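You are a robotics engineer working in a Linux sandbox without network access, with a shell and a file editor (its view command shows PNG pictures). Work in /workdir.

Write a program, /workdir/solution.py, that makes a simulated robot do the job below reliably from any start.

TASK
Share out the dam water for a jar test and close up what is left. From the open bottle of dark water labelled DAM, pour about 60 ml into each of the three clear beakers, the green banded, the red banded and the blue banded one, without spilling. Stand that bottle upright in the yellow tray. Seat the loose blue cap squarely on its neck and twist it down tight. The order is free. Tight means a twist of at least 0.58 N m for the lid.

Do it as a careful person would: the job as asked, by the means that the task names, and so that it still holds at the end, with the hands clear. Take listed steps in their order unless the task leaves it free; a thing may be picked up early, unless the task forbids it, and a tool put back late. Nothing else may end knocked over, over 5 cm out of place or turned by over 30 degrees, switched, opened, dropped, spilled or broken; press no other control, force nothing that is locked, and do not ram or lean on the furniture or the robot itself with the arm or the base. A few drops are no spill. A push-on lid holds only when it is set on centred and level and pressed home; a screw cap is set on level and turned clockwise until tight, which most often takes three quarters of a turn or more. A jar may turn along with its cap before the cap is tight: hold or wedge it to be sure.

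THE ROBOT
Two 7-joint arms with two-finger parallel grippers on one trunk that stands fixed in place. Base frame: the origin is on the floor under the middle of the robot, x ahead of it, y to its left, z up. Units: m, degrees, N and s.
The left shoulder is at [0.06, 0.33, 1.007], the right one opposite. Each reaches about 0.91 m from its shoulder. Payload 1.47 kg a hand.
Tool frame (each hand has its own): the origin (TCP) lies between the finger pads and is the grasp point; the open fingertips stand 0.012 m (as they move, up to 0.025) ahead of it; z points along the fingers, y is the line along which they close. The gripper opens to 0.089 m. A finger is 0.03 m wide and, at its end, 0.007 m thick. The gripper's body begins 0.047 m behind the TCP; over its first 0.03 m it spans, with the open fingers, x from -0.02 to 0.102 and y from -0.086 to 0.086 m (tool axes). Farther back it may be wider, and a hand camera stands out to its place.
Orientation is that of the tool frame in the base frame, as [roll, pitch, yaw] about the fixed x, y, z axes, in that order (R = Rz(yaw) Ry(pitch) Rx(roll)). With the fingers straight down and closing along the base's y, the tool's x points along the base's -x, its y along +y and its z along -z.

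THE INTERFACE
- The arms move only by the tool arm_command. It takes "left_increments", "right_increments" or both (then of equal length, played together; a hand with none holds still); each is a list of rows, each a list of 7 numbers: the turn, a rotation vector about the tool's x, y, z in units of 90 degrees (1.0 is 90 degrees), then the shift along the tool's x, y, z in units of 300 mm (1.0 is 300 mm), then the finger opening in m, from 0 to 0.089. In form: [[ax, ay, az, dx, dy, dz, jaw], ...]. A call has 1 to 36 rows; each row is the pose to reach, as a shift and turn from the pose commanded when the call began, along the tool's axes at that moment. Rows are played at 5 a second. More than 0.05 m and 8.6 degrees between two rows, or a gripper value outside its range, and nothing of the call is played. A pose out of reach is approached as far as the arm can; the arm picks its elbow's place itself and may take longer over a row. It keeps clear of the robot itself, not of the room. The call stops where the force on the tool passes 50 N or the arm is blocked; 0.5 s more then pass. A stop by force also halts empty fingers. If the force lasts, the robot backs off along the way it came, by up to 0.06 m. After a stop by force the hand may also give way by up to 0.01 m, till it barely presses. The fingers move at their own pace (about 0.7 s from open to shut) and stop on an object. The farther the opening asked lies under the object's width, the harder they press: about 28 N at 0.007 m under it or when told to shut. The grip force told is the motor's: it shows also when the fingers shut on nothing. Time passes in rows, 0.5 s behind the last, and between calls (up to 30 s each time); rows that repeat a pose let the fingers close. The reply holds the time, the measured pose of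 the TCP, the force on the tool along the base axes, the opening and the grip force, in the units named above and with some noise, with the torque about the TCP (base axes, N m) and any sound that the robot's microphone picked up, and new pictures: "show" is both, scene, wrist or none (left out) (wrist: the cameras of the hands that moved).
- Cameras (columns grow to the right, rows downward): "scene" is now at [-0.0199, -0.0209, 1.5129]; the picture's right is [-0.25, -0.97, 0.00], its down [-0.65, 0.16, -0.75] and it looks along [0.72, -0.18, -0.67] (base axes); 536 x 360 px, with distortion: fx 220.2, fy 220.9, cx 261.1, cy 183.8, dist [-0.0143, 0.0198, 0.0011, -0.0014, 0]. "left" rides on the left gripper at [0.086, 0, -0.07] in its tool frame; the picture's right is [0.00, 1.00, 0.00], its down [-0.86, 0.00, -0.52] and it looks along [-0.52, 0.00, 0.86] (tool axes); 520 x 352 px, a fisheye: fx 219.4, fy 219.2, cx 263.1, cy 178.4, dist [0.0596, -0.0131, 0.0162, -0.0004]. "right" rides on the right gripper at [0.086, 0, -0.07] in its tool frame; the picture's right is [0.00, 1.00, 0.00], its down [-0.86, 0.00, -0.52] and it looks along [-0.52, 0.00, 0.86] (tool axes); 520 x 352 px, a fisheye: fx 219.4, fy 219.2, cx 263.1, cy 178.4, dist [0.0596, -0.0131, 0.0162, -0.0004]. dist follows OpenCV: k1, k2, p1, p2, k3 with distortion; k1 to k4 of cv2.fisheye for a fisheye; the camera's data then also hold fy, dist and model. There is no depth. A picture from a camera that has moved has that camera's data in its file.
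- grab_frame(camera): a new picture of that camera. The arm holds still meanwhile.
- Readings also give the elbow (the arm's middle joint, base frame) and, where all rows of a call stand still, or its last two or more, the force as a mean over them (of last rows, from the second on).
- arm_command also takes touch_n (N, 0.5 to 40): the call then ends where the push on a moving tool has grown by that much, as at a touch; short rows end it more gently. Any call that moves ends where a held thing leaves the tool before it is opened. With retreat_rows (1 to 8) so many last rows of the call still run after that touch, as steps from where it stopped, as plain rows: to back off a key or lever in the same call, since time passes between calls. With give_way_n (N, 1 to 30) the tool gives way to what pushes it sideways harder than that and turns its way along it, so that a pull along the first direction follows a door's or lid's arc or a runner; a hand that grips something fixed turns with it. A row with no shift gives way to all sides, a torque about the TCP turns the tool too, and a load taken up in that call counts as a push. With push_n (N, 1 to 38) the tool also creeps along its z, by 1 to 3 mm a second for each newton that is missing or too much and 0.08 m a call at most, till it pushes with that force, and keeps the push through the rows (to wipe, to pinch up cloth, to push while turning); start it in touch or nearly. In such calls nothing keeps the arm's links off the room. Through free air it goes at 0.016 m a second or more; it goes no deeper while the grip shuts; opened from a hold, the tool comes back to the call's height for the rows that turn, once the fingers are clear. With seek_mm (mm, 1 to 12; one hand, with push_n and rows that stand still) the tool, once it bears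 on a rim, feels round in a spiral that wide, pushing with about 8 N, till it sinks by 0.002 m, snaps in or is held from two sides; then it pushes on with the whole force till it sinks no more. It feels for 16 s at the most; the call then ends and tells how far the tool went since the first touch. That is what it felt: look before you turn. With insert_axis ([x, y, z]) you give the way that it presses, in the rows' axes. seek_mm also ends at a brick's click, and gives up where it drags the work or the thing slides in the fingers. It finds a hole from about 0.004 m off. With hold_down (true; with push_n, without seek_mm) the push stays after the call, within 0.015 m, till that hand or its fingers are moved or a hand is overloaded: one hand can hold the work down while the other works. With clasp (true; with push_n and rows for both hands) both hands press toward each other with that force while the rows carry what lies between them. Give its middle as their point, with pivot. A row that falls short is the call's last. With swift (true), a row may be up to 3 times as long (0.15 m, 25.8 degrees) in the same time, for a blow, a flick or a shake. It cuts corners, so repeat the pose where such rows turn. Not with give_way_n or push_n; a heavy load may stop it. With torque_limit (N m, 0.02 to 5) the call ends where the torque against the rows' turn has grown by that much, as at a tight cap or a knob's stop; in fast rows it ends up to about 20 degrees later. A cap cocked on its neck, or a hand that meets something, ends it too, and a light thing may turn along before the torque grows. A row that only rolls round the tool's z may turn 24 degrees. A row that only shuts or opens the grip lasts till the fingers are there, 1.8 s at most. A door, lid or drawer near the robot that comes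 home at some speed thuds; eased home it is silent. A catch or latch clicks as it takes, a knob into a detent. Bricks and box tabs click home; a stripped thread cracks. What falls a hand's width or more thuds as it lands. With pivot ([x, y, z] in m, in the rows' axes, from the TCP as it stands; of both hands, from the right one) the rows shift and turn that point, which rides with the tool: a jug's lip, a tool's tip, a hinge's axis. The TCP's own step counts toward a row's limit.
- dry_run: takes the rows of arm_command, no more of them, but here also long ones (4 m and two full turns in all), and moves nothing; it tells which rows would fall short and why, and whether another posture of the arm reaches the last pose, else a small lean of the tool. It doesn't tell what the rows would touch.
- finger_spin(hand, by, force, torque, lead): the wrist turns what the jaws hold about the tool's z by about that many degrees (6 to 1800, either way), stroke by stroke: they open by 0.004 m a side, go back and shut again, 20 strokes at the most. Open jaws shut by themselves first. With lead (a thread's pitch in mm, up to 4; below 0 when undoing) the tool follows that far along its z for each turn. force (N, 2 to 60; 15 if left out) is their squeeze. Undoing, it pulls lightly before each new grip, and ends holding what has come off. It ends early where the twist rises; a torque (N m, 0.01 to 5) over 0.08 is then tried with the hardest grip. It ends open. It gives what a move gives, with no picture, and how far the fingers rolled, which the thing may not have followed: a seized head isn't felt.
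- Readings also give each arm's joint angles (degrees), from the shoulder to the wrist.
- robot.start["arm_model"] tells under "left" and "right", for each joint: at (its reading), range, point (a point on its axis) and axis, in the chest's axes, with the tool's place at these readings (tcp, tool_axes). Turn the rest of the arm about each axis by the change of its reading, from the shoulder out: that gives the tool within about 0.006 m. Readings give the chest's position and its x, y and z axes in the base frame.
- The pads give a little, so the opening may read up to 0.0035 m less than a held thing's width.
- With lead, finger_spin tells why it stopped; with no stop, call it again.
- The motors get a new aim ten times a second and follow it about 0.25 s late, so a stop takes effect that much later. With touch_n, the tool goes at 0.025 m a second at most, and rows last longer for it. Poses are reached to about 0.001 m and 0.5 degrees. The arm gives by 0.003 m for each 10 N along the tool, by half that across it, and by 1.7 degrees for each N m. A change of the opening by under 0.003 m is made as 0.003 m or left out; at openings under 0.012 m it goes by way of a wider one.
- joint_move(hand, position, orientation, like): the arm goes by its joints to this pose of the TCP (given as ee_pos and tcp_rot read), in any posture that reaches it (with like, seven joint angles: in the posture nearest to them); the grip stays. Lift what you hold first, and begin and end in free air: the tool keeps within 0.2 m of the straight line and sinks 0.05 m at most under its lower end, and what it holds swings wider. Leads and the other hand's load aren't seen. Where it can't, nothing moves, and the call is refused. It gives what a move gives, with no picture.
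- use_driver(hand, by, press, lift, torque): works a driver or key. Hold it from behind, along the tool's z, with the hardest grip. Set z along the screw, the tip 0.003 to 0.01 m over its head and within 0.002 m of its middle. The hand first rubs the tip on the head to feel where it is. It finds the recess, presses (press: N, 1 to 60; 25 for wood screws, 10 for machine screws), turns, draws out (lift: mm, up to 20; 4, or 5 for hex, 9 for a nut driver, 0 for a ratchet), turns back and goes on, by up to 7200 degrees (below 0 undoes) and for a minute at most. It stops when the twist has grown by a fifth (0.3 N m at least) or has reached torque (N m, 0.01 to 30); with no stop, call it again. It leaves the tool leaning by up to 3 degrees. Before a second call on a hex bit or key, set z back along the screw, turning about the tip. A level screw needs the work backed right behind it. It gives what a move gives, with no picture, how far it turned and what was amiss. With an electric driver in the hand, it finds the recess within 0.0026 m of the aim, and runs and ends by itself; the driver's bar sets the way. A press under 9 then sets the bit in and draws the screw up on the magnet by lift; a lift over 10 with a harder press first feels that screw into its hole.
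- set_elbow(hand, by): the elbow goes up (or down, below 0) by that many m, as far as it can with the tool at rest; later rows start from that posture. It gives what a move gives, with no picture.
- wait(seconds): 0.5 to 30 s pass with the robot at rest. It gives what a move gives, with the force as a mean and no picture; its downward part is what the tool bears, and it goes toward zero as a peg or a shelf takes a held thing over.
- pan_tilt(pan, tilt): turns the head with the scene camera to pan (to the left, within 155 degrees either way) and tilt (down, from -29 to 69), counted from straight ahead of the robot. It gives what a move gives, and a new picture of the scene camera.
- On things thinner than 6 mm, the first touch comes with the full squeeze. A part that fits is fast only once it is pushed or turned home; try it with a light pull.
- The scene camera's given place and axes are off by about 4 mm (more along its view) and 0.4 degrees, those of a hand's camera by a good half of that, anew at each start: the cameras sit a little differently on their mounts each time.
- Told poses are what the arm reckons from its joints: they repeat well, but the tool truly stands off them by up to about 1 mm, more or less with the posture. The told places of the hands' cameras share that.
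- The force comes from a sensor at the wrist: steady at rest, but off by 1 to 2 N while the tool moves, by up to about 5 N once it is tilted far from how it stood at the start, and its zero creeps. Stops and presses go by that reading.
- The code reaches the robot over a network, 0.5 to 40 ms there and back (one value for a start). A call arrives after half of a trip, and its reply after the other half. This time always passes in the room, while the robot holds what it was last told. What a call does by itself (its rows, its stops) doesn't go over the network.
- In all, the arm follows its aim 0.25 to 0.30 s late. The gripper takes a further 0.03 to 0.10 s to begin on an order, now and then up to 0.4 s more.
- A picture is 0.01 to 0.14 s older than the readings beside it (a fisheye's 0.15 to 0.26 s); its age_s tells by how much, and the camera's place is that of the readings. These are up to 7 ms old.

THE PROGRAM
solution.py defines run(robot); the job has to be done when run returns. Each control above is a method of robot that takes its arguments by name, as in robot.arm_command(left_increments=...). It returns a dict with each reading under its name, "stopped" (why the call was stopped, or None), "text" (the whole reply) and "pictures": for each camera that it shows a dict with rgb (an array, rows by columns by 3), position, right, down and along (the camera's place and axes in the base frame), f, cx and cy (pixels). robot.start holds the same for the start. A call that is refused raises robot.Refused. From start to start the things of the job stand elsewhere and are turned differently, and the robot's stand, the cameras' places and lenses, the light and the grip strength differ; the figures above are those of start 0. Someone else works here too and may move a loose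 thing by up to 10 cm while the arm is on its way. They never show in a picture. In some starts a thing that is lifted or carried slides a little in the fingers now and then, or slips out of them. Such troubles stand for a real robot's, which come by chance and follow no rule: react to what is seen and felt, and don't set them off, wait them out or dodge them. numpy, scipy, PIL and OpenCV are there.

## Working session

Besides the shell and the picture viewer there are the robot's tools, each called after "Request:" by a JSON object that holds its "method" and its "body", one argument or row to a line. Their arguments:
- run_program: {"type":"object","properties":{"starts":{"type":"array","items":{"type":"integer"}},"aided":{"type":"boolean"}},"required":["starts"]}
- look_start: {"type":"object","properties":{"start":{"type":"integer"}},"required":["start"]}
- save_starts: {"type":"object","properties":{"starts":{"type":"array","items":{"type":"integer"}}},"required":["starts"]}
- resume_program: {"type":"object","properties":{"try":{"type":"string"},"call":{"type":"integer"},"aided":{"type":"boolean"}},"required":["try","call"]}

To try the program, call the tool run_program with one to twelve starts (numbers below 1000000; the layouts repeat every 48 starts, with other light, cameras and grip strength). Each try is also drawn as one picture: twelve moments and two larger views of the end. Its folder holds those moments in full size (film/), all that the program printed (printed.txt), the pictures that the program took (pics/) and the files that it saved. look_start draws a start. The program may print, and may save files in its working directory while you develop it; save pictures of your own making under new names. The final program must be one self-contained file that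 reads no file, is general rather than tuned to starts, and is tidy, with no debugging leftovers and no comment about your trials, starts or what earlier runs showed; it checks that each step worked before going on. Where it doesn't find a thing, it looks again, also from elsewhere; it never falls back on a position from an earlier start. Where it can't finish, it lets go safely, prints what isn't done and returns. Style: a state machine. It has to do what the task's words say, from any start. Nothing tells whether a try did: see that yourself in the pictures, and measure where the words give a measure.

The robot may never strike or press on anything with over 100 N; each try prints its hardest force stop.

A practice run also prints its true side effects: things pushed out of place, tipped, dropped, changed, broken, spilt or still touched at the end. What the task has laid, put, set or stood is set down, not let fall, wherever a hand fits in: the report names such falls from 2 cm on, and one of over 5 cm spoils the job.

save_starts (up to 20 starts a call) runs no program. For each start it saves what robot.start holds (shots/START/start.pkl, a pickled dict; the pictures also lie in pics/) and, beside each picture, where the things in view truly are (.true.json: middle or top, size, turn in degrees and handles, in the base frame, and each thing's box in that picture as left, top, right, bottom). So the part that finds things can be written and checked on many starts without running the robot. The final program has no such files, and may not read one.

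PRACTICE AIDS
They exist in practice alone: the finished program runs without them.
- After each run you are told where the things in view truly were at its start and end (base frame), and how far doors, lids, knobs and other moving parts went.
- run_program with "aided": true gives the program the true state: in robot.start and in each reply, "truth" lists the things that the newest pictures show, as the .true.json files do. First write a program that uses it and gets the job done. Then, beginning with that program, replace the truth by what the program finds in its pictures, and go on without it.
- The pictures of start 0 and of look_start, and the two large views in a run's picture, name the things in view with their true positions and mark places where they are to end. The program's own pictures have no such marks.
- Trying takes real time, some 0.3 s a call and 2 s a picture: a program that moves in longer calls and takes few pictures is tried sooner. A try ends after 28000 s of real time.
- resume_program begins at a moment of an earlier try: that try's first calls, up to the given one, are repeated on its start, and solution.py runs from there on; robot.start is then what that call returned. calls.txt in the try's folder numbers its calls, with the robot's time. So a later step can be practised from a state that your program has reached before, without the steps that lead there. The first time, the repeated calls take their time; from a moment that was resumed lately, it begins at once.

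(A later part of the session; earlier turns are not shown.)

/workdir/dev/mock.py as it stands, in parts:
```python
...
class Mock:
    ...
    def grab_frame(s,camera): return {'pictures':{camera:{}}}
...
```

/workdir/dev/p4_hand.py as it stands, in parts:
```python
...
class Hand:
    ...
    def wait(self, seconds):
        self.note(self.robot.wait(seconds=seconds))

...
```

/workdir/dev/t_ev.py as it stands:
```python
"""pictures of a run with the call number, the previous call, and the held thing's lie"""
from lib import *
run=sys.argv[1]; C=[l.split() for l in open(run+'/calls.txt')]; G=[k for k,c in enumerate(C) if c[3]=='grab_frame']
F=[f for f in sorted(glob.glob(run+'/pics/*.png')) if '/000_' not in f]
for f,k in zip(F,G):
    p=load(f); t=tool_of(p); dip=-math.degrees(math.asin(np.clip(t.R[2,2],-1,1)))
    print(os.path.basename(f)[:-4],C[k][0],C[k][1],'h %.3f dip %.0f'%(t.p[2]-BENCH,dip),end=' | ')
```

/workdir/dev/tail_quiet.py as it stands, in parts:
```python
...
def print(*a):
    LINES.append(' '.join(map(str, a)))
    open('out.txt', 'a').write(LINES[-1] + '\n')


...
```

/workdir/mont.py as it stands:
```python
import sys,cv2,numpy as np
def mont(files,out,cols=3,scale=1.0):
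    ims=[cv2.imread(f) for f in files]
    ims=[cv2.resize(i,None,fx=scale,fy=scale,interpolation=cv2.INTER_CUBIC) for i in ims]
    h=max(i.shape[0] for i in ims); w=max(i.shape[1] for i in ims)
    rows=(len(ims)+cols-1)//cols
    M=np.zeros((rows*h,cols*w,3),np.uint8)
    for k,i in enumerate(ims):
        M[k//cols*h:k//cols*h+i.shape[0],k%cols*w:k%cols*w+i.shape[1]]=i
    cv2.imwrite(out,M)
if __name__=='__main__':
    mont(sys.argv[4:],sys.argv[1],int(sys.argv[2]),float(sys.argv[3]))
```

Request:
{"method": "run_program", "body": {
  "starts": [3035,3036,3037,3038,3039,3040,3041,3042,3043,3044,3045,3046],
  "aided": false
}}

```text
start 3035: the program ran to its end; ended at 366 s after 209 calls; force stops 0; side effects: none; picture: runs/029_start3035/film.png
truly, at the start (base frame, m): sample bottle middle [0.784, 0.282, 0.946], turned -147.0 degrees; green banded beaker middle [0.594, -0.029, 0.925], turned -155.0 degrees; red banded beaker middle [0.758, -0.348, 0.925], turned -77.0 degrees; blue banded beaker middle [0.731, -0.093, 0.925], turned -155.0 degrees; yellow fittings tray top [0.715, 0.497, 0.883], turned -172.0 degrees
truly, at the end (base frame, m): sample bottle middle [0.713, 0.493, 0.95], turned -143.0 degrees; green banded beaker middle [0.594, -0.029, 0.925], turned -155.0 degrees; red banded beaker middle [0.758, -0.348, 0.925], turned -77.0 degrees; blue banded beaker middle [0.731, -0.093, 0.925], turned -155.0 degrees; yellow fittings tray top [0.715, 0.497, 0.883], turned -172.0 degrees; lid middle [0.713, 0.493, 1.013], turned -176.0 degrees; fittings tray middle [0.715, 0.497, 0.9], turned -172.0 degrees
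truly, parts that move: acidity meter read button slides from 0 (shut) to 3 (open) mm: -0 at the start, -0 to -0 on the way, -0 at the end; acidity meter power button slides from 0 (shut) to 3 (open) mm: -0 at the start, -0 to -0 on the way, -0 at the end; vials drawer slides from 0 (shut) to 368 (open) mm: 0 at the start, 0 to 0 on the way, 0 at the end; turbidity meter power button slides from 0 (shut) to 3 (open) mm: -0 at the start, -0 to -0 on the way, -0 at the end; electrode arm slides from 0 (shut) to 90 (open) mm: 0.1 at the start, 0.1 to 0.1 on the way, 0.1 at the end; ball valve handle turns from 0 (shut) to 90 (open) degrees: -0 at the start, -0 to -0 on the way, -0 at the end; turbidity meter read button slides from 0 (shut) to 3 (open) mm: -0 at the start, -0 to -0 on the way, -0 at the end; turbidity meter zero button slides from 0 (shut) to 3 (open) mm: -0 at the start, -0 to -0 on the way, -0 at the end
survey
take_bottle
pour
  the blue beaker has 14 ml
  the blue beaker has 55 ml
  the blue beaker has 57 ml
pour
set_down
take_bottle
pour
  the red beaker has 48 ml
  the red beaker has 63 ml
pour
  the green beaker has 45 ml
  the green beaker has 58 ml
pour
set_down
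take_cap
steady_bottle
seat_cap
tighten
  the cap bears a twist of 0.70 N m
leave_bottle
take_bottle
stand_in_tray
survey
Done.

start 3036: the program ran to its end; ended at 364 s after 210 calls; force stops 0; side effects: none; picture: runs/029_start3036/film.png
truly, at the start (base frame, m): sample bottle middle [0.72, 0.034, 0.946], turned -140.0 degrees; green banded beaker middle [0.698, -0.195, 0.925], turned -35.0 degrees; red banded beaker middle [0.581, -0.447, 0.925], turned -80.0 degrees; blue banded beaker middle [0.588, -0.16, 0.925], turned -16.0 degrees; yellow fittings tray top [0.648, 0.236, 0.883], turned -93.0 degrees
truly, at the end (base frame, m): sample bottle middle [0.649, 0.241, 0.95], turned -151.0 degrees; green banded beaker middle [0.698, -0.195, 0.925], turned -35.0 degrees; red banded beaker middle [0.581, -0.447, 0.925], turned -80.0 degrees; blue banded beaker middle [0.588, -0.16, 0.925], turned -16.0 degrees; yellow fittings tray top [0.648, 0.236, 0.883], turned -93.0 degrees; lid middle [0.649, 0.241, 1.013], turned 32.0 degrees; fittings tray middle [0.648, 0.236, 0.9], turned -93.0 degrees
truly, parts that move: turbidity meter power button slides from 0 (shut) to 3 (open) mm: -0 at the start, -0 to -0 on the way, -0 at the end; ball valve handle turns from 0 (shut) to 90 (open) degrees: -0 at the start, -0 to -0 on the way, -0 at the end; elbows drawer slides from 0 (shut) to 368 (open) mm: 0 at the start, 0 to 0 on the way, 0 at the end; turbidity meter read button slides from 0 (shut) to 3 (open) mm: -0 at the start, -0 to -0 on the way, -0 at the end; turbidity meter zero button slides from 0 (shut) to 3 (open) mm: -0 at the start, -0 to -0 on the way, -0 at the end; vials drawer slides from 0 (shut) to 368 (open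) mm: 0 at the start, 0 to 0 on the way, 0 at the end
survey
take_bottle
  the bottle has left the right hand
recover
survey
take_bottle
  the bottle has slid by 4 mm
pour
  the red beaker has 10 ml
  the red beaker has 61 ml
pour
  the bottle has slid by 3 mm
pour
  the blue beaker has 44 ml
  the blue beaker has 61 ml
pour
  the green beaker has 41 ml
  the green beaker has 58 ml
pour
set_down
  the bottle has slid by 5 mm
set_down
take_cap
steady_bottle
seat_cap
tighten
  the cap bears a twist of 0.86 N m
leave_bottle
take_bottle
stand_in_tray
survey
Done.

start 3037: the program ran to its end; ended at 311 s after 176 calls; force stops 0; side effects: none; picture: runs/029_start3037/film.png
truly, at the start (base frame, m): sample bottle middle [0.779, 0.275, 0.946], turned -39.0 degrees; green banded beaker middle [0.589, -0.006, 0.925], turned 176.0 degrees; red banded beaker middle [0.726, -0.113, 0.925], turned 58.0 degrees; blue banded beaker middle [0.62, 0.148, 0.925], turned 125.0 degrees; yellow fittings tray top [0.729, 0.494, 0.883], turned -90.0 degrees
truly, at the end (base frame, m): sample bottle middle [0.733, 0.496, 0.95], turned 35.0 degrees; green banded beaker middle [0.589, -0.006, 0.925], turned 176.0 degrees; red banded beaker middle [0.726, -0.113, 0.925], turned 58.0 degrees; blue banded beaker middle [0.62, 0.148, 0.925], turned 125.0 degrees; yellow fittings tray top [0.729, 0.494, 0.883], turned -90.0 degrees; lid middle [0.733, 0.496, 1.013], turned -126.0 degrees; fittings tray middle [0.729, 0.494, 0.9], turned -90.0 degrees
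truly, parts that move: acidity meter read button slides from 0 (shut) to 3 (open) mm: -0 at the start, -0 to -0 on the way, -0 at the end; acidity meter power button slides from 0 (shut) to 3 (open) mm: -0 at the start, -0 to -0 on the way, -0 at the end; electrode arm slides from 0 (shut) to 90 (open) mm: 0.1 at the start, 0.1 to 0.1 on the way, 0.1 at the end; turbidity meter power button slides from 0 (shut) to 3 (open) mm: -0 at the start, -0 to -0 on the way, -0 at the end; ball valve handle turns from 0 (shut) to 90 (open) degrees: -0 at the start, -0 to -0 on the way, -0 at the end; pump rollers turns from 0 (shut) to 360 (open) degrees: -0 at the start, -0 to -0 on the way, -0 at the end; turbidity meter read button slides from 0 (shut) to 3 (open) mm: -0 at the start, -0 to -0 on the way, -0 at the end; turbidity meter zero button slides from 0 (shut) to 3 (open) mm: -0 at the start, -0 to -0 on the way, -0 at the end
survey
take_bottle
pour
  the green beaker has 13 ml
  the green beaker has 64 ml
pour
  the red beaker has 37 ml
  the red beaker has 61 ml
pour
  the blue beaker has 41 ml
  the blue beaker has 61 ml
pour
set_down
take_cap
steady_bottle
seat_cap
tighten
  the cap bears a twist of 0.72 N m
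leave_bottle
take_bottle
stand_in_tray
survey
Done.

start 3038: the program ran to its end; ended at 480 s after 315 calls; force stops 0; side effects: bottle dam tipped; picture: runs/029_start3038/film.png
truly, at the start (base frame, m): sample bottle middle [0.711, 0.181, 0.946], turned 108.0 degrees; green banded beaker middle [0.717, 0.088, 0.925], turned -88.0 degrees; red banded beaker middle [0.72, -0.045, 0.925], turned -171.0 degrees; blue banded beaker middle [0.611, -0.001, 0.925], turned -45.0 degrees; yellow fittings tray top [0.672, 0.42, 0.883], turned -109.0 degrees
truly, at the end (base frame, m): sample bottle middle [0.658, 0.055, 0.91], turned -137.0 degrees; green banded beaker middle [0.717, 0.088, 0.925], turned -88.0 degrees; red banded beaker middle [0.72, -0.045, 0.925], turned -171.0 degrees; blue banded beaker middle [0.611, -0.001, 0.925], turned -45.0 degrees; yellow fittings tray top [0.672, 0.42, 0.883], turned -109.0 degrees
truly, parts that move: acidity meter read button slides from 0 (shut) to 3 (open) mm: -0 at the start, -0 to -0 on the way, -0 at the end; acidity meter power button slides from 0 (shut) to 3 (open) mm: -0 at the start, -0 to -0 on the way, -0 at the end; vials drawer slides from 0 (shut) to 368 (open) mm: 0 at the start, 0 to 0 on the way, 0 at the end; turbidity meter power button slides from 0 (shut) to 3 (open) mm: -0 at the start, -0 to -0 on the way, -0 at the end; turbidity meter zero button slides from 0 (shut) to 3 (open) mm: -0 at the start, -0 to -0 on the way, -0 at the end; turbidity meter read button slides from 0 (shut) to 3 (open) mm: -0 at the start, -0 to -0 on the way, -0 at the end; turbidity meter lid turns from 0 (shut) to 100 (open) degrees: -0 at the start, -0 to -0 on the way, -0 at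 the end; electrode arm slides from 0 (shut) to 90 (open) mm: 0.1 at the start, 0.1 to 0.1 on the way, 0.1 at the end
survey
take_bottle
pour
  the red beaker has 15 ml
  the red beaker has 64 ml
pour
  the blue beaker has 34 ml
  the blue beaker has 61 ml
pour
  the green beaker has 47 ml
  the green beaker has 59 ml
pour
set_down
take_cap
steady_bottle
seat_cap
  the cap has slid by 8 mm
tighten
  the cap bears a twist of 0.78 N m
leave_bottle
take_bottle
  the bottle has left the left hand
recover
survey
  not found: bottle
recover
survey
  not found: bottle
recover
survey
  not found: bottle
recover
survey
  not found: bottle
recover
survey
  not found: bottle
recover
survey
  not found: bottle
recover
survey
  not found: bottle
recover
survey
  not found: bottle
recover
survey
  not found: bottle
recover
give_up
recover
Not done: the bottle is not in the tray

start 3039: the program ran to its end; ended at 332 s after 192 calls; force stops 0; side effects: none; picture: runs/029_start3039/film.png
truly, at the start (base frame, m): sample bottle middle [0.761, 0.007, 0.946], turned 173.0 degrees; green banded beaker middle [0.749, -0.125, 0.925], turned -48.0 degrees; red banded beaker middle [0.828, -0.276, 0.925], turned -134.0 degrees; blue banded beaker middle [0.664, -0.353, 0.925], turned 23.0 degrees; yellow fittings tray top [0.7, 0.219, 0.883], turned -109.0 degrees
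truly, at the end (base frame, m): sample bottle middle [0.702, 0.22, 0.95], turned -154.0 degrees; green banded beaker middle [0.749, -0.125, 0.925], turned -48.0 degrees; red banded beaker middle [0.828, -0.276, 0.925], turned -134.0 degrees; blue banded beaker middle [0.664, -0.353, 0.925], turned 23.0 degrees; yellow fittings tray top [0.7, 0.219, 0.883], turned -109.0 degrees; lid middle [0.702, 0.22, 1.013], turned 98.0 degrees; fittings tray middle [0.7, 0.219, 0.9], turned -109.0 degrees
truly, parts that move: turbidity meter zero button slides from 0 (shut) to 3 (open) mm: -0 at the start, -0 to -0 on the way, -0 at the end; ball valve handle turns from 0 (shut) to 90 (open) degrees: -0 at the start, -0 to -0 on the way, -0 at the end; pump rollers turns from 0 (shut) to 360 (open) degrees: -0 at the start, -0 to -0 on the way, -0 at the end; dosing pump dose dial turns from 0 (shut) to 120 (open) degrees: -0 at the start, -0 to -0 on the way, -0 at the end; turbidity meter read button slides from 0 (shut) to 3 (open) mm: -0 at the start, -0 to -0 on the way, -0 at the end; elbows drawer slides from 0 (shut) to 368 (open) mm: 0 at the start, 0 to 0 on the way, 0 at the end; turbidity meter power button slides from 0 (shut) to 3 (open) mm: -0 at the start, -0 to -0 on the way, -0 at the end
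survey
take_bottle
pour
  the red beaker has 11 ml
  the red beaker has 55 ml
  the red beaker has 66 ml
pour
  the blue beaker has 41 ml
  the blue beaker has 56 ml
  the blue beaker has 61 ml
pour
  the green beaker has 47 ml
  the green beaker has 62 ml
pour
set_down
take_cap
steady_bottle
seat_cap
  the cap has slid by 4 mm
tighten
  the cap bears a twist of 0.71 N m
leave_bottle
take_bottle
stand_in_tray
survey
Done.

start 3040: the program ran to its end; ended at 326 s after 184 calls; force stops 0; side effects: none; picture: runs/029_start3040/film.png
truly, at the start (base frame, m): sample bottle middle [0.644, 0.095, 0.946], turned -71.0 degrees; green banded beaker middle [0.767, 0.148, 0.925], turned -131.0 degrees; red banded beaker middle [0.595, -0.202, 0.925], turned 150.0 degrees; blue banded beaker middle [0.661, -0.08, 0.925], turned -89.0 degrees; yellow fittings tray top [0.644, 0.57, 0.883], turned 80.0 degrees; lid middle [0.63, 0.188, 0.888], turned 0.0 degrees
truly, at the end (base frame, m): sample bottle middle [0.63, 0.576, 0.95], turned 2.0 degrees; green banded beaker middle [0.767, 0.148, 0.925], turned -131.0 degrees; red banded beaker middle [0.595, -0.202, 0.925], turned 150.0 degrees; blue banded beaker middle [0.661, -0.08, 0.925], turned -89.0 degrees; yellow fittings tray top [0.644, 0.57, 0.883], turned 80.0 degrees; lid middle [0.63, 0.576, 1.013], turned 100.0 degrees; fittings tray middle [0.644, 0.57, 0.9], turned 80.0 degrees
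truly, parts that move: turbidity meter power button slides from 0 (shut) to 3 (open) mm: -0 at the start, -0 to -0 on the way, -0 at the end; turbidity meter zero button slides from 0 (shut) to 3 (open) mm: -0 at the start, -0 to -0 on the way, -0 at the end; ball valve handle turns from 0 (shut) to 90 (open) degrees: -0 at the start, -0 to -0 on the way, -0 at the end; acidity meter read button slides from 0 (shut) to 3 (open) mm: -0 at the start, -0 to -0 on the way, -0 at the end; electrode arm slides from 0 (shut) to 90 (open) mm: 0.1 at the start, 0.1 to 0.1 on the way, 0.1 at the end; left glassware cupboard door turns from 0 (shut) to 100 (open) degrees: 0 at the start, 0 to 0 on the way, 0 at the end; vials drawer slides from 0 (shut) to 368 (open) mm: 0 at the start, 0 to 0 on the way, 0 at the end; dishes drawer slides from 0 (shut) to 368 (open) mm: 0 at the start, 0 to 0 on the way, 0 at the end
survey
take_bottle
pour
  the red beaker has 11 ml
  the red beaker has 55 ml
  the red beaker has 57 ml
pour
  the green beaker has 39 ml
  the green beaker has 61 ml
pour
  the blue beaker has 38 ml
  the blue beaker has 60 ml
pour
set_down
take_cap
steady_bottle
seat_cap
tighten
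  the cap bears a twist of 0.68 N m
leave_bottle
take_bottle
stand_in_tray
survey
Done.

start 3041: the program ran to its end; ended at 328 s after 185 calls; force stops 0; side effects: none; picture: runs/029_start3041/film.png
truly, at the start (base frame, m): sample bottle middle [0.79, 0.139, 0.946], turned 45.0 degrees; green banded beaker middle [0.764, -0.007, 0.925], turned -85.0 degrees; red banded beaker middle [0.754, -0.247, 0.925], turned -157.0 degrees; blue banded beaker middle [0.719, -0.148, 0.925], turned -176.0 degrees; yellow fittings tray top [0.665, 0.556, 0.883], turned 7.0 degrees
truly, at the end (base frame, m): sample bottle middle [0.667, 0.556, 0.95], turned 77.0 degrees; green banded beaker middle [0.764, -0.007, 0.925], turned -85.0 degrees; red banded beaker middle [0.754, -0.247, 0.925], turned -157.0 degrees; blue banded beaker middle [0.719, -0.148, 0.925], turned -176.0 degrees; yellow fittings tray top [0.665, 0.556, 0.883], turned 6.0 degrees; lid middle [0.667, 0.556, 1.013], turned 83.0 degrees; fittings tray middle [0.665, 0.556, 0.9], turned 6.0 degrees
truly, parts that move: turbidity meter power button slides from 0 (shut) to 3 (open) mm: -0 at the start, -0 to -0 on the way, -0 at the end; turbidity meter zero button slides from 0 (shut) to 3 (open) mm: -0 at the start, -0 to -0 on the way, -0 at the end; turbidity meter read button slides from 0 (shut) to 3 (open) mm: -0 at the start, -0 to -0 on the way, -0 at the end; ball valve handle turns from 0 (shut) to 90 (open) degrees: -0 at the start, -0 to -0 on the way, -0 at the end; elbows drawer slides from 0 (shut) to 368 (open) mm: 0 at the start, 0 to 0 on the way, 0 at the end; pump rollers turns from 0 (shut) to 360 (open) degrees: -0 at the start, -0 to -0 on the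 way, -0 at the end; dosing pump dose dial turns from 0 (shut) to 120 (open) degrees: -0 at the start, -0 to -0 on the way, -0 at the end; left glassware cupboard door turns from 0 (shut) to 100 (open) degrees: 0 at the start, 0 to 0 on the way, 0 at the end
survey
take_bottle
pour
  the red beaker has 13 ml
  the red beaker has 54 ml
  the red beaker has 60 ml
pour
  the green beaker has 39 ml
  the green beaker has 66 ml
pour
  the blue beaker has 40 ml
  the blue beaker has 62 ml
pour
set_down
take_cap
steady_bottle
seat_cap
tighten
  the cap bears a twist of 0.69 N m
leave_bottle
take_bottle
stand_in_tray
survey
Done.

start 3042: the program ran to its end; ended at 315 s after 179 calls; force stops 0; side effects: none; picture: runs/029_start3042/film.png
truly, at the start (base frame, m): sample bottle middle [0.725, 0.144, 0.946], turned 99.0 degrees; green banded beaker middle [0.767, -0.158, 0.925], turned 108.0 degrees; red banded beaker middle [0.706, -0.272, 0.925], turned -61.0 degrees; blue banded beaker middle [0.704, -0.059, 0.925], turned -7.0 degrees; yellow fittings tray top [0.723, 0.426, 0.883], turned -32.0 degrees
truly, at the end (base frame, m): sample bottle middle [0.719, 0.419, 0.95], turned 117.0 degrees; green banded beaker middle [0.767, -0.158, 0.925], turned 108.0 degrees; red banded beaker middle [0.706, -0.272, 0.925], turned -61.0 degrees; blue banded beaker middle [0.704, -0.059, 0.925], turned -7.0 degrees; yellow fittings tray top [0.723, 0.426, 0.883], turned -32.0 degrees; lid middle [0.719, 0.419, 1.013], turned 28.0 degrees; fittings tray middle [0.723, 0.426, 0.9], turned -32.0 degrees
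truly, parts that move: turbidity meter power button slides from 0 (shut) to 3 (open) mm: -0 at the start, -0 to -0 on the way, -0 at the end; turbidity meter zero button slides from 0 (shut) to 3 (open) mm: -0 at the start, -0 to -0 on the way, -0 at the end; turbidity meter read button slides from 0 (shut) to 3 (open) mm: -0 at the start, -0 to -0 on the way, -0 at the end; ball valve handle turns from 0 (shut) to 90 (open) degrees: -0 at the start, -0 to -0 on the way, -0 at the end; elbows drawer slides from 0 (shut) to 368 (open) mm: 0 at the start, 0 to 0 on the way, 0 at the end; vials drawer slides from 0 (shut) to 368 (open) mm: 0 at the start, 0 to 0 on the way, 0 at the end; acidity meter power button slides from 0 (shut) to 3 (open) mm: -0 at the start, -0 to -0 on the way, -0 at the end; acidity meter read button slides from 0 (shut) to 3 (open) mm: -0 at the start, -0 to -0 on the way, -0 at the end
survey
take_bottle
pour
  the green beaker has 14 ml
  the green beaker has 58 ml
pour
  the red beaker has 36 ml
  the red beaker has 58 ml
pour
  the blue beaker has 43 ml
  the blue beaker has 57 ml
pour
set_down
take_cap
steady_bottle
seat_cap
tighten
  the cap bears a twist of 0.71 N m
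leave_bottle
take_bottle
stand_in_tray
survey
Done.

start 3043: the program ran to its end; ended at 333 s after 188 calls; force stops 0; side effects: none; picture: runs/029_start3043/film.png
truly, at the start (base frame, m): sample bottle middle [0.742, -0.051, 0.946], turned 116.0 degrees; green banded beaker middle [0.617, -0.159, 0.925], turned 86.0 degrees; red banded beaker middle [0.729, -0.476, 0.925], turned -4.0 degrees; blue banded beaker middle [0.597, -0.275, 0.925], turned -142.0 degrees; yellow fittings tray top [0.664, 0.133, 0.883], turned 9.0 degrees
truly, at the end (base frame, m): sample bottle middle [0.667, 0.126, 0.95], turned 180.0 degrees; green banded beaker middle [0.617, -0.159, 0.925], turned 86.0 degrees; red banded beaker middle [0.729, -0.476, 0.925], turned -4.0 degrees; blue banded beaker middle [0.597, -0.275, 0.925], turned -142.0 degrees; yellow fittings tray top [0.664, 0.133, 0.883], turned 9.0 degrees; lid middle [0.667, 0.126, 1.013], turned 176.0 degrees; fittings tray middle [0.664, 0.133, 0.9], turned 9.0 degrees
truly, parts that move: turbidity meter power button slides from 0 (shut) to 3 (open) mm: -0 at the start, -0 to -0 on the way, -0 at the end; turbidity meter zero button slides from 0 (shut) to 3 (open) mm: -0 at the start, -0 to -0 on the way, -0 at the end; turbidity meter read button slides from 0 (shut) to 3 (open) mm: -0 at the start, -0 to -0 on the way, -0 at the end; ball valve handle turns from 0 (shut) to 90 (open) degrees: -0 at the start, -0 to -0 on the way, -0 at the end; elbows drawer slides from 0 (shut) to 368 (open) mm: 0 at the start, 0 to 0 on the way, 0 at the end; vials drawer slides from 0 (shut) to 368 (open) mm: 0 at the start, 0 to 0 on the way, 0 at the end
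survey
take_bottle
pour
  the blue beaker has 12 ml
  the blue beaker has 51 ml
  the blue beaker has 59 ml
pour
  the red beaker has 38 ml
  the red beaker has 64 ml
pour
  the green beaker has 37 ml
  the green beaker has 58 ml
pour
set_down
take_cap
steady_bottle
seat_cap
tighten
  the cap bears a twist of 0.65 N m
leave_bottle
take_bottle
stand_in_tray
survey
Done.

start 3044: the program ran to its end; ended at 313 s after 181 calls; force stops 0; side effects: none; picture: runs/029_start3044/film.png
truly, at the start (base frame, m): sample bottle middle [0.728, -0.18, 0.946], turned -74.0 degrees; green banded beaker middle [0.82, -0.211, 0.925], turned 0.0 degrees; red banded beaker middle [0.678, -0.439, 0.925], turned 160.0 degrees; blue banded beaker middle [0.744, -0.323, 0.925], turned 152.0 degrees; yellow fittings tray top [0.763, 0.113, 0.883], turned 6.0 degrees
truly, at the end (base frame, m): sample bottle middle [0.772, 0.116, 0.95], turned -75.0 degrees; green banded beaker middle [0.82, -0.211, 0.925], turned 0.0 degrees; red banded beaker middle [0.678, -0.439, 0.925], turned 160.0 degrees; blue banded beaker middle [0.744, -0.323, 0.925], turned 151.0 degrees; yellow fittings tray top [0.763, 0.113, 0.883], turned 6.0 degrees; lid middle [0.772, 0.116, 1.013], turned -10.0 degrees; fittings tray middle [0.763, 0.113, 0.9], turned 6.0 degrees
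truly, parts that move: ball valve handle turns from 0 (shut) to 90 (open) degrees: -0 at the start, -0 to -0 on the way, -0 at the end; turbidity meter read button slides from 0 (shut) to 3 (open) mm: -0 at the start, -0 to -0 on the way, -0 at the end; elbows drawer slides from 0 (shut) to 368 (open) mm: 0 at the start, 0 to 0 on the way, 0 at the end; turbidity meter zero button slides from 0 (shut) to 3 (open) mm: -0 at the start, -0 to -0 on the way, -0 at the end; turbidity meter power button slides from 0 (shut) to 3 (open) mm: -0 at the start, -0 to -0 on the way, -0 at the end; acidity meter read button slides from 0 (shut) to 3 (open) mm: -0 at the start, -0 to -0 on the way, -0 at the end; electrode arm slides from 0 (shut) to 90 (open) mm: 0.1 at the start, 0.1 to 0.1 on the way, 0.1 at the end
survey
take_bottle
pour
  the red beaker has 12 ml
  the red beaker has 59 ml
pour
  the green beaker has 44 ml
  the green beaker has 58 ml
pour
  the blue beaker has 34 ml
  the blue beaker has 59 ml
pour
set_down
take_cap
steady_bottle
seat_cap
tighten
  the cap bears a twist of 0.86 N m
leave_bottle
take_bottle
stand_in_tray
survey
Done.

start 3045: the program ran to its end; ended at 346 s after 208 calls; force stops 0; side effects: none; picture: runs/029_start3045/film.png
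truly, at the start (base frame, m): sample bottle middle [0.7, 0.043, 0.946], turned -58.0 degrees; green banded beaker middle [0.796, 0.002, 0.925], turned -6.0 degrees; red banded beaker middle [0.753, -0.192, 0.925], turned -172.0 degrees; blue banded beaker middle [0.702, -0.094, 0.925], turned 102.0 degrees; yellow fittings tray top [0.743, 0.502, 0.883], turned -150.0 degrees
truly, at the end (base frame, m): sample bottle middle [0.743, 0.501, 0.95], turned -15.0 degrees; green banded beaker middle [0.796, 0.002, 0.925], turned -6.0 degrees; red banded beaker middle [0.753, -0.192, 0.925], turned -172.0 degrees; blue banded beaker middle [0.702, -0.094, 0.925], turned 102.0 degrees; yellow fittings tray top [0.743, 0.502, 0.883], turned -150.0 degrees; lid middle [0.743, 0.501, 1.013], turned 2.0 degrees
truly, parts that move: turbidity meter power button slides from 0 (shut) to 3 (open) mm: -0 at the start, -0 to -0 on the way, -0 at the end; turbidity meter zero button slides from 0 (shut) to 3 (open) mm: -0 at the start, -0 to -0 on the way, -0 at the end; turbidity meter read button slides from 0 (shut) to 3 (open) mm: -0 at the start, -0 to -0 on the way, -0 at the end; ball valve handle turns from 0 (shut) to 90 (open) degrees: -0 at the start, -0 to -0 on the way, -0 at the end; pump rollers turns from 0 (shut) to 360 (open) degrees: -0 at the start, -0 to -0 on the way, -0 at the end; dosing pump dose dial turns from 0 (shut) to 120 (open) degrees: -0 at the start, -0 to -0 on the way, -0 at the end; electrode arm slides from 0 (shut) to 90 (open) mm: 0.1 at the start, 0.1 to 0.1 on the way, 0.1 at the end; acidity meter read button slides from 0 (shut) to 3 (open) mm: -0 at the start, -0 to -0 on the way, -0 at the end
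survey
take_bottle
  the bottle has slid by 35 mm
pour
  the bottle has slid too far and has to be gripped anew
recover
survey
take_bottle
pour
  the red beaker has 18 ml
  the red beaker has 59 ml
pour
  the blue beaker has 31 ml
  the blue beaker has 59 ml
pour
  the green beaker has 40 ml
  the green beaker has 59 ml
  the bottle has slid by 2 mm
pour
set_down
take_cap
steady_bottle
seat_cap
tighten
  the cap bears a twist of 0.67 N m
leave_bottle
take_bottle
stand_in_tray
survey
Done.

start 3046: the program ran to its end; ended at 360 s after 231 calls; force stops 0; side effects: none; picture: runs/029_start3046/film.png
truly, at the start (base frame, m): sample bottle middle [0.71, 0.117, 0.946], turned 8.0 degrees; green banded beaker middle [0.735, -0.031, 0.925], turned -79.0 degrees; red banded beaker middle [0.688, -0.288, 0.925], turned 104.0 degrees; blue banded beaker middle [0.578, -0.03, 0.925], turned -89.0 degrees; yellow fittings tray top [0.721, 0.317, 0.883], turned -92.0 degrees
truly, at the end (base frame, m): sample bottle middle [0.598, -0.19, 0.946], turned -20.0 degrees; green banded beaker middle [0.735, -0.031, 0.925], turned -79.0 degrees; red banded beaker middle [0.688, -0.288, 0.925], turned 104.0 degrees; blue banded beaker middle [0.578, -0.03, 0.925], turned -89.0 degrees; yellow fittings tray top [0.721, 0.317, 0.883], turned -92.0 degrees
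truly, parts that move: turbidity meter power button slides from 0 (shut) to 3 (open) mm: -0 at the start, -0 to -0 on the way, -0 at the end; turbidity meter zero button slides from 0 (shut) to 3 (open) mm: -0 at the start, -0 to -0 on the way, -0 at the end; ball valve handle turns from 0 (shut) to 90 (open) degrees: -0 at the start, -0 to -0 on the way, -0 at the end; elbows drawer slides from 0 (shut) to 368 (open) mm: 0 at the start, 0 to 0 on the way, 0 at the end; turbidity meter read button slides from 0 (shut) to 3 (open) mm: -0 at the start, -0 to -0 on the way, -0 at the end; left glassware cupboard door turns from 0 (shut) to 100 (open) degrees: 0 at the start, 0 to 0 on the way, 0 at the end
survey
take_bottle
pour
  the red beaker has 16 ml
  the red beaker has 54 ml
  the red beaker has 56 ml
  the red beaker has 67 ml
  the bottle has slid by 4 mm
pour
  the green beaker has 47 ml
  the green beaker has 65 ml
pour
  the bottle has slid by 7 mm
pour
  the blue beaker has 42 ml
  the blue beaker has 59 ml
pour
set_down
  the bottle has slid by 6 mm
set_down
take_cap
steady_bottle
seat_cap
tighten
  the cap bears a twist of 0.65 N m
leave_bottle
take_bottle
  the bottle is not seen between the fingers
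recover
  the bottle is not seen between the fingers
recover
  the bottle is not seen between the fingers
recover
  the bottle is not seen between the fingers
recover
  the bottle is not seen between the fingers
recover
  the bottle is not seen between the fingers
recover
  the bottle is not seen between the fingers
recover
  the bottle is not seen between the fingers
recover
  the bottle is not seen between the fingers
recover
  the bottle has slid by 13 mm
recover
  the bottle has slid by 22 mm
give_up
recover
Not done: the bottle is not in the tray
```

```bash
cd /workdir/dev; for s in 3038 3046; do echo; echo $s; python3 t_ev.py ../runs/029_start$s | tr '|' '\n' | awk '$2>140 && $2<235' | tr '\n' '|'; done; echo; sed -n 160,182p ../runs/029_start3038/calls.txt | tr '\n' ';'; ls ../runs/029_start3038/film
```

```text
3038
 183_left 153 270.8 h 0.209 dip 22 | 187_left 157 273.4 h 0.210 dip 22 | 189_left 159 275.5 h 0.092 dip 22 | 191_left 161 277.8 h 0.061 dip 22 | 193_left 163 279.7 h 0.061 dip 22 | 203_right 172 294.2 h 0.300 dip 35 | 204_left 173 294.2 h 0.299 dip 35 | 207_right 176 297.7 h 0.320 dip 45 | 208_left 177 297.7 h 0.319 dip 45 | 212_right 180 303.0 h 0.320 dip 45 | 213_left 181 303.1 h 0.320 dip 45 | 220_right 188 314.2 h 0.300 dip 35 | 221_left 189 314.3 h 0.300 dip 35 | 225_right 192 317.7 h 0.320 dip 45 | 226_left 193 317.8 h 0.319 dip 45 | 229_right 196 323.0 h 0.320 dip 45 | 230_left 197 323.0 h 0.319 dip 45 | 237_right 204 334.1 h 0.300 dip 35 | 238_left 205 334.2 h 0.300 dip 35 | 242_right 208 338.3 h 0.320 dip 45 | 243_left 209 338.4 h 0.320 dip 45 | 246_right 212 344.3 h 0.320 dip 45 | 247_left 213 344.4 h 0.320 dip 45 | 255_right 220 355.6 h 0.300 dip 35 | 256_left 221 355.7 h 0.299 dip 35 | 259_right 224 359.8 h 0.320 dip 45 | 260_left 225 359.8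 h 0.320 dip 45 | 263_right 228 365.0 h 0.320 dip 45 | 264_left 229 365.1 h 0.320 dip 45 |
3046
 170_right 142 224.2 h 0.152 dip 75 | 176_right 147 229.7 h 0.223 dip 90 | 178_right 149 233.6 h 0.224 dip 90 | 202_left 170 300.1 h 0.210 dip 22 | 205_left 173 301.4 h 0.210 dip 22 | 207_left 175 303.5 h 0.090 dip 22 | 209_left 177 305.8 h 0.062 dip 22 | 211_left 179 307.7 h 0.062 dip 22 | 214_left 181 309.9 h 0.167 dip 22 | 218_left 185 312.8 h 0.166 dip 22 | 222_left 189 315.6 h 0.166 dip 22 | 226_left 193 318.7 h 0.167 dip 22 | 230_left 197 321.4 h 0.166 dip 22 | 234_left 201 324.6 h 0.167 dip 22 | 239_left 205 327.3 h 0.167 dip 22 | 243_left 209 330.0 h 0.166 dip 22 | 247_left 213 332.7 h 0.167 dip 22 | 251_left 217 335.9 h 0.166 dip 22 | 255_left 221 339.5 h 0.180 dip 19 | 259_left 225 342.8 h 0.201 dip 22 | 265_left 230 355.0 h 0.209 dip 22 |
160 277.8 s arm_command;161 277.8 s grab_frame;162 279.7 s arm_command;163 279.7 s grab_frame;164 281.6 s arm_command;165 282.8 s arm_command;166 284.4 s arm_command;167 285.5 s arm_command;168 287.1 s arm_command;169 289.0 s joint_move;170 291.6 s joint_move;171 294.1 s joint_move;172 294.2 s grab_frame;173 294.2 s grab_frame;174 296.4 s joint_move;175 297.7 s joint_move;176 297.7 s grab_frame;177 297.7 s grab_frame;178 300.8 s joint_move;179 303.0 s joint_move;180 303.0 s grab_frame;181 303.1 s grab_frame;182 304.9 s arm_command;00_0s.png
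01_27s.png
02_46s.png
03_70s.png
04_97s.png
05_125s.png
06_156s.png
07_199s.png
08_271s.png
09_337s.png
10_396s.png
11_480s.png
```

View /workdir/runs/029_start3038/film.png

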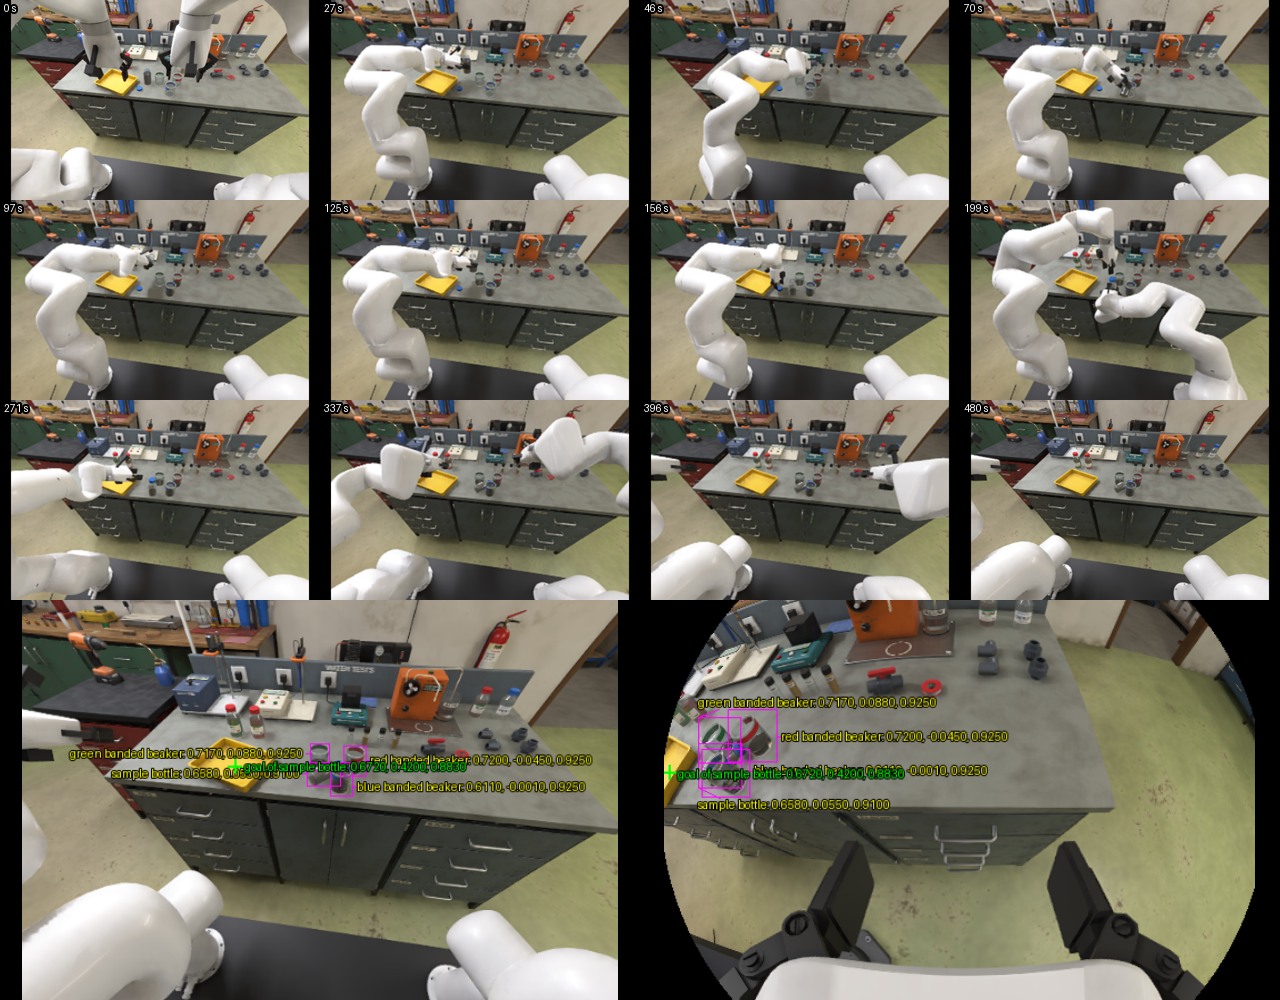

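```bash
cd /workdir; A=runs/029_start3038/pics; B=runs/029_start3046/pics; python3 mont.py /tmp/m.png 3 1.0 $A/191_left.png $A/193_left.png $A/203_right.png $A/204_left.png $A/208_left.png $A/221_left.png $B/211_left.png $B/214_left.png $B/255_left.png; ls runs/015_start3 runs/022_start1041 | head -30
```

```text
runs/015_start3:
calls.txt
film
film.png
gauge_00.pkl
gauge_01.pkl
gauge_02.pkl
gauge_03.pkl
gauge_04.pkl
gauge_05.pkl
gauge_06.pkl
pics
printed.txt
side_blue.pkl
side_green.pkl
side_red.pkl
solution.py

runs/022_start1041:
calls.txt
film
film.png
gauge_00.pkl
gauge_01.pkl
gauge_02.pkl
gauge_03.pkl
gauge_04.pkl
gauge_05.pkl
log.txt
out.txt
```

View /tmp/m.png

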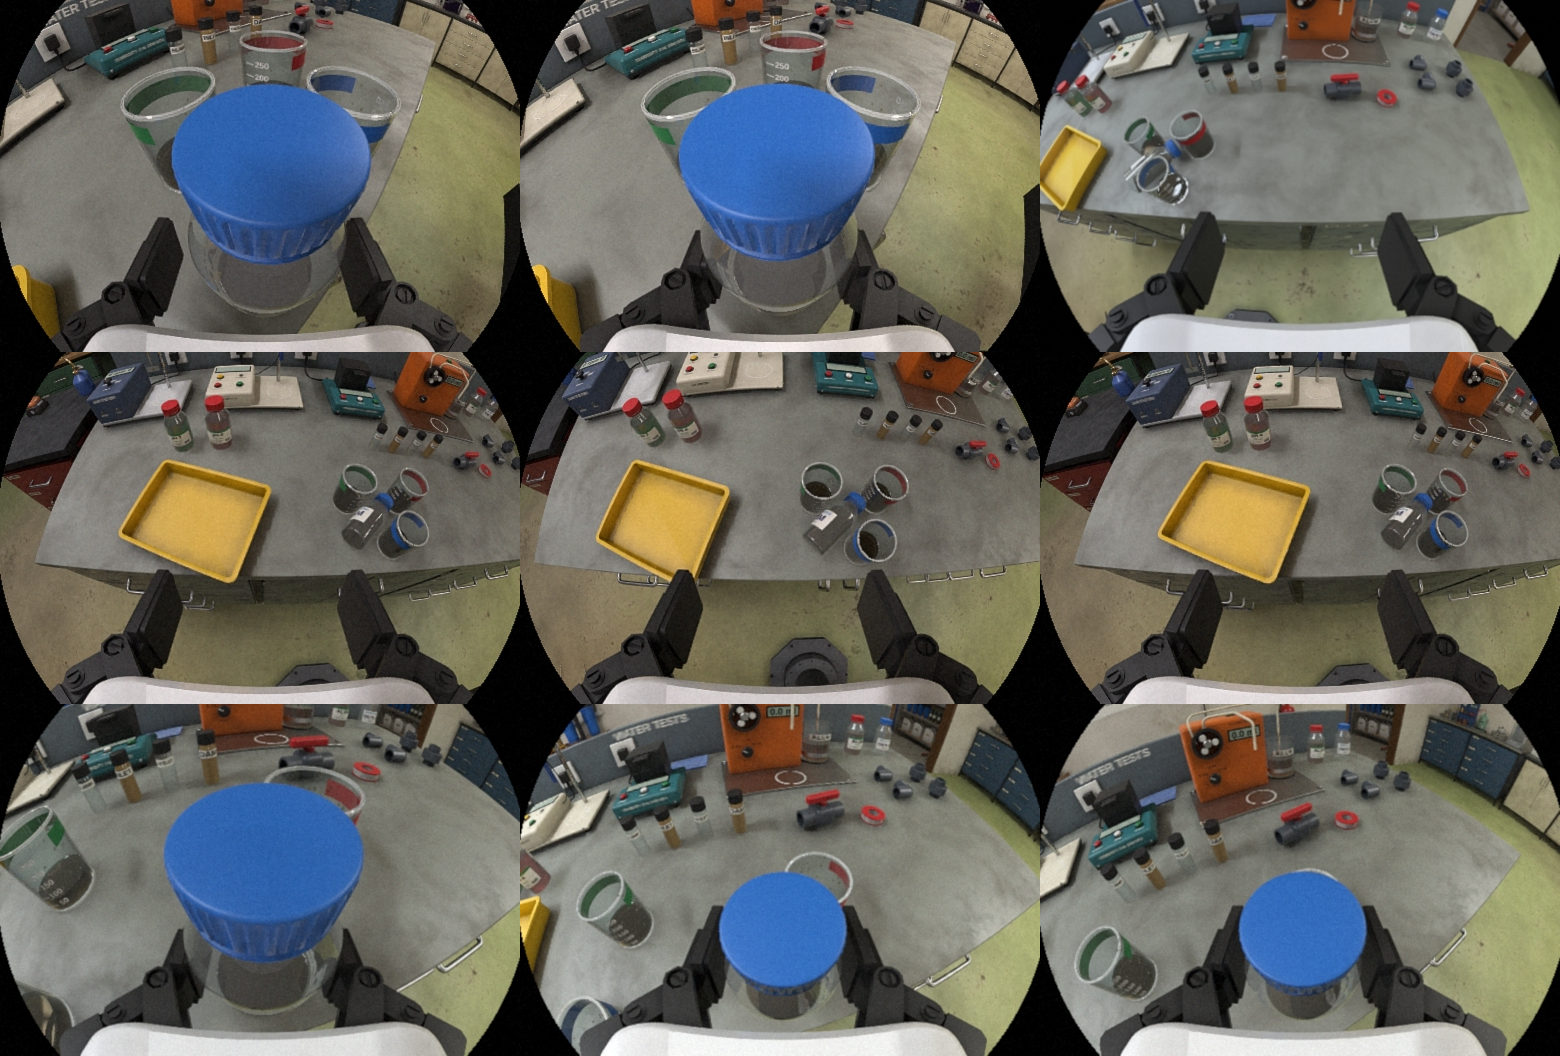

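```bash
cd /workdir; cat > solution.py <<'EOF'
def run(robot):
    print(robot.start['text'])
    for k in range(3):
        r=robot.grab_frame(camera='left'); robot.grab_frame(camera='right')
        r=robot.wait(seconds=1.0); print(r['text'][:700])
EOF
cat runs/022_start1041/log.txt | grep -n -i -B6 -A6 "left the\|has left" | cut -c1-420 | head -60
```

```text
373-187 grab_frame picture<view<grasp_bottle<take_bottle<attempt t=None ['taken']
374-    {}
375-188 arm_command play<play<set_jaw<close_on<take_bottle t=336.7 ["left joints allow a turn about the tool's z of: [300.0, -40.0]"]
376-    {'left_ee_pos': [0.6481, 0.2646, 0.9427], 'left_tcp_rot': [-178.9, -68.1, 52.9], 'left_ft_force': [1.5, -0.2, 0.1], 'left_moment': [0.07, 0.08, 0.24], 'left_width': 0.0588, 'left_joint angles': [30.6, 22.5, -5.5, 111.0, -78.7, 66.4, 128.7], 'right_ee_pos': [0.3799, -0.58, 1.1999], 'right_tcp_rot': [-179.9, -55.0, 0.0], 'right_ft_force': [-0.5, -0.7, -0.1], 'right_moment': [0.05, -0.04, 0.07], 'right_width': 0
377-189 grab_frame picture<close_on<take_bottle<attempt<run t=None ['taken']
378-    {}
379:190 arm_command play<play<move<take_bottle<attempt t=338.5 ["left joints allow a turn about the tool's z of: [290.0, -50.0]", 'stopped in row 7 (left hand): the held thing left the tool; the commanded pose is now the measured one']
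380-    {'left_ee_pos': [0.6475, 0.2643, 1.0378], 'left_tcp_rot': [-179.0, -68.0, 52.9], 'left_ft_force': [1.6, -0.6, -0.2], 'left_moment': [0.08, 0.1, 0.25], 'left_width': 0.0451, 'left_joint angles': [30.6, 14.0, -4.9, 108.1, -74.8, 69.7, 117.0], 'right_ee_pos': [0.3799, -0.5801, 1.1999], 'right_tcp_rot': [-179.9, -55.0, 0.0], 'right_ft_force': [-0.6, -0.6, -0.1], 'right_moment': [0.04, -0.05, 0.07], 'right_width':
381-191 arm_command play<play<set_jaw<let_go<back_off t=339.6 ["right joints allow a turn about the tool's z of: [260.0, -180.0]"]
382-    {'left_ee_pos': [0.6475, 0.2643, 1.0378], 'left_tcp_rot': [-178.9, -68.1, 52.8], 'left_ft_force': [1.6, -0.5, -0.3], 'left_moment': [0.08, 0.1, 0.26], 'left_width': 0.0451, 'left_joint angles': [30.6, 14.0, -4.9, 108.1, -74.8, 69.8, 117.1], 'right_ee_pos': [0.38, -0.58, 1.1999], 'right_tcp_rot': [-179.9, -55.0, 0.0], 'right_ft_force': [-0.5, -0.6, -0.1], 'right_moment': [0.04, -0.05, 0.06], 'right_width': 0.0
383-192 arm_command play<play<set_jaw<let_go<back_off t=341.2 ["left joints allow a turn about the tool's z of: [290.0, -50.0]"]
384-    {'left_ee_pos': [0.6475, 0.2643, 1.0377], 'left_tcp_rot': [-178.9, -68.1, 52.8], 'left_ft_force': [1.6, -0.5, -0.2], 'left_moment': [0.07, 0.1, 0.25], 'left_width': 0.0888, 'left_joint angles': [30.6, 14.0, -4.9, 108.1, -74.8, 69.8, 117.1], 'right_ee_pos': [0.3799, -0.58, 1.1999], 'right_tcp_rot': [-179.9, -55.0, 0.0], 'right_ft_force': [-0.5, -0.7, -0.1], 'right_moment': [0.05, -0.05, 0.07], 'right_width': 0
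385-193 arm_command play<play<move<back_off<recover t=342.4 ["left joints allow a turn about the tool's z of: [290.0, -60.0]"]
```

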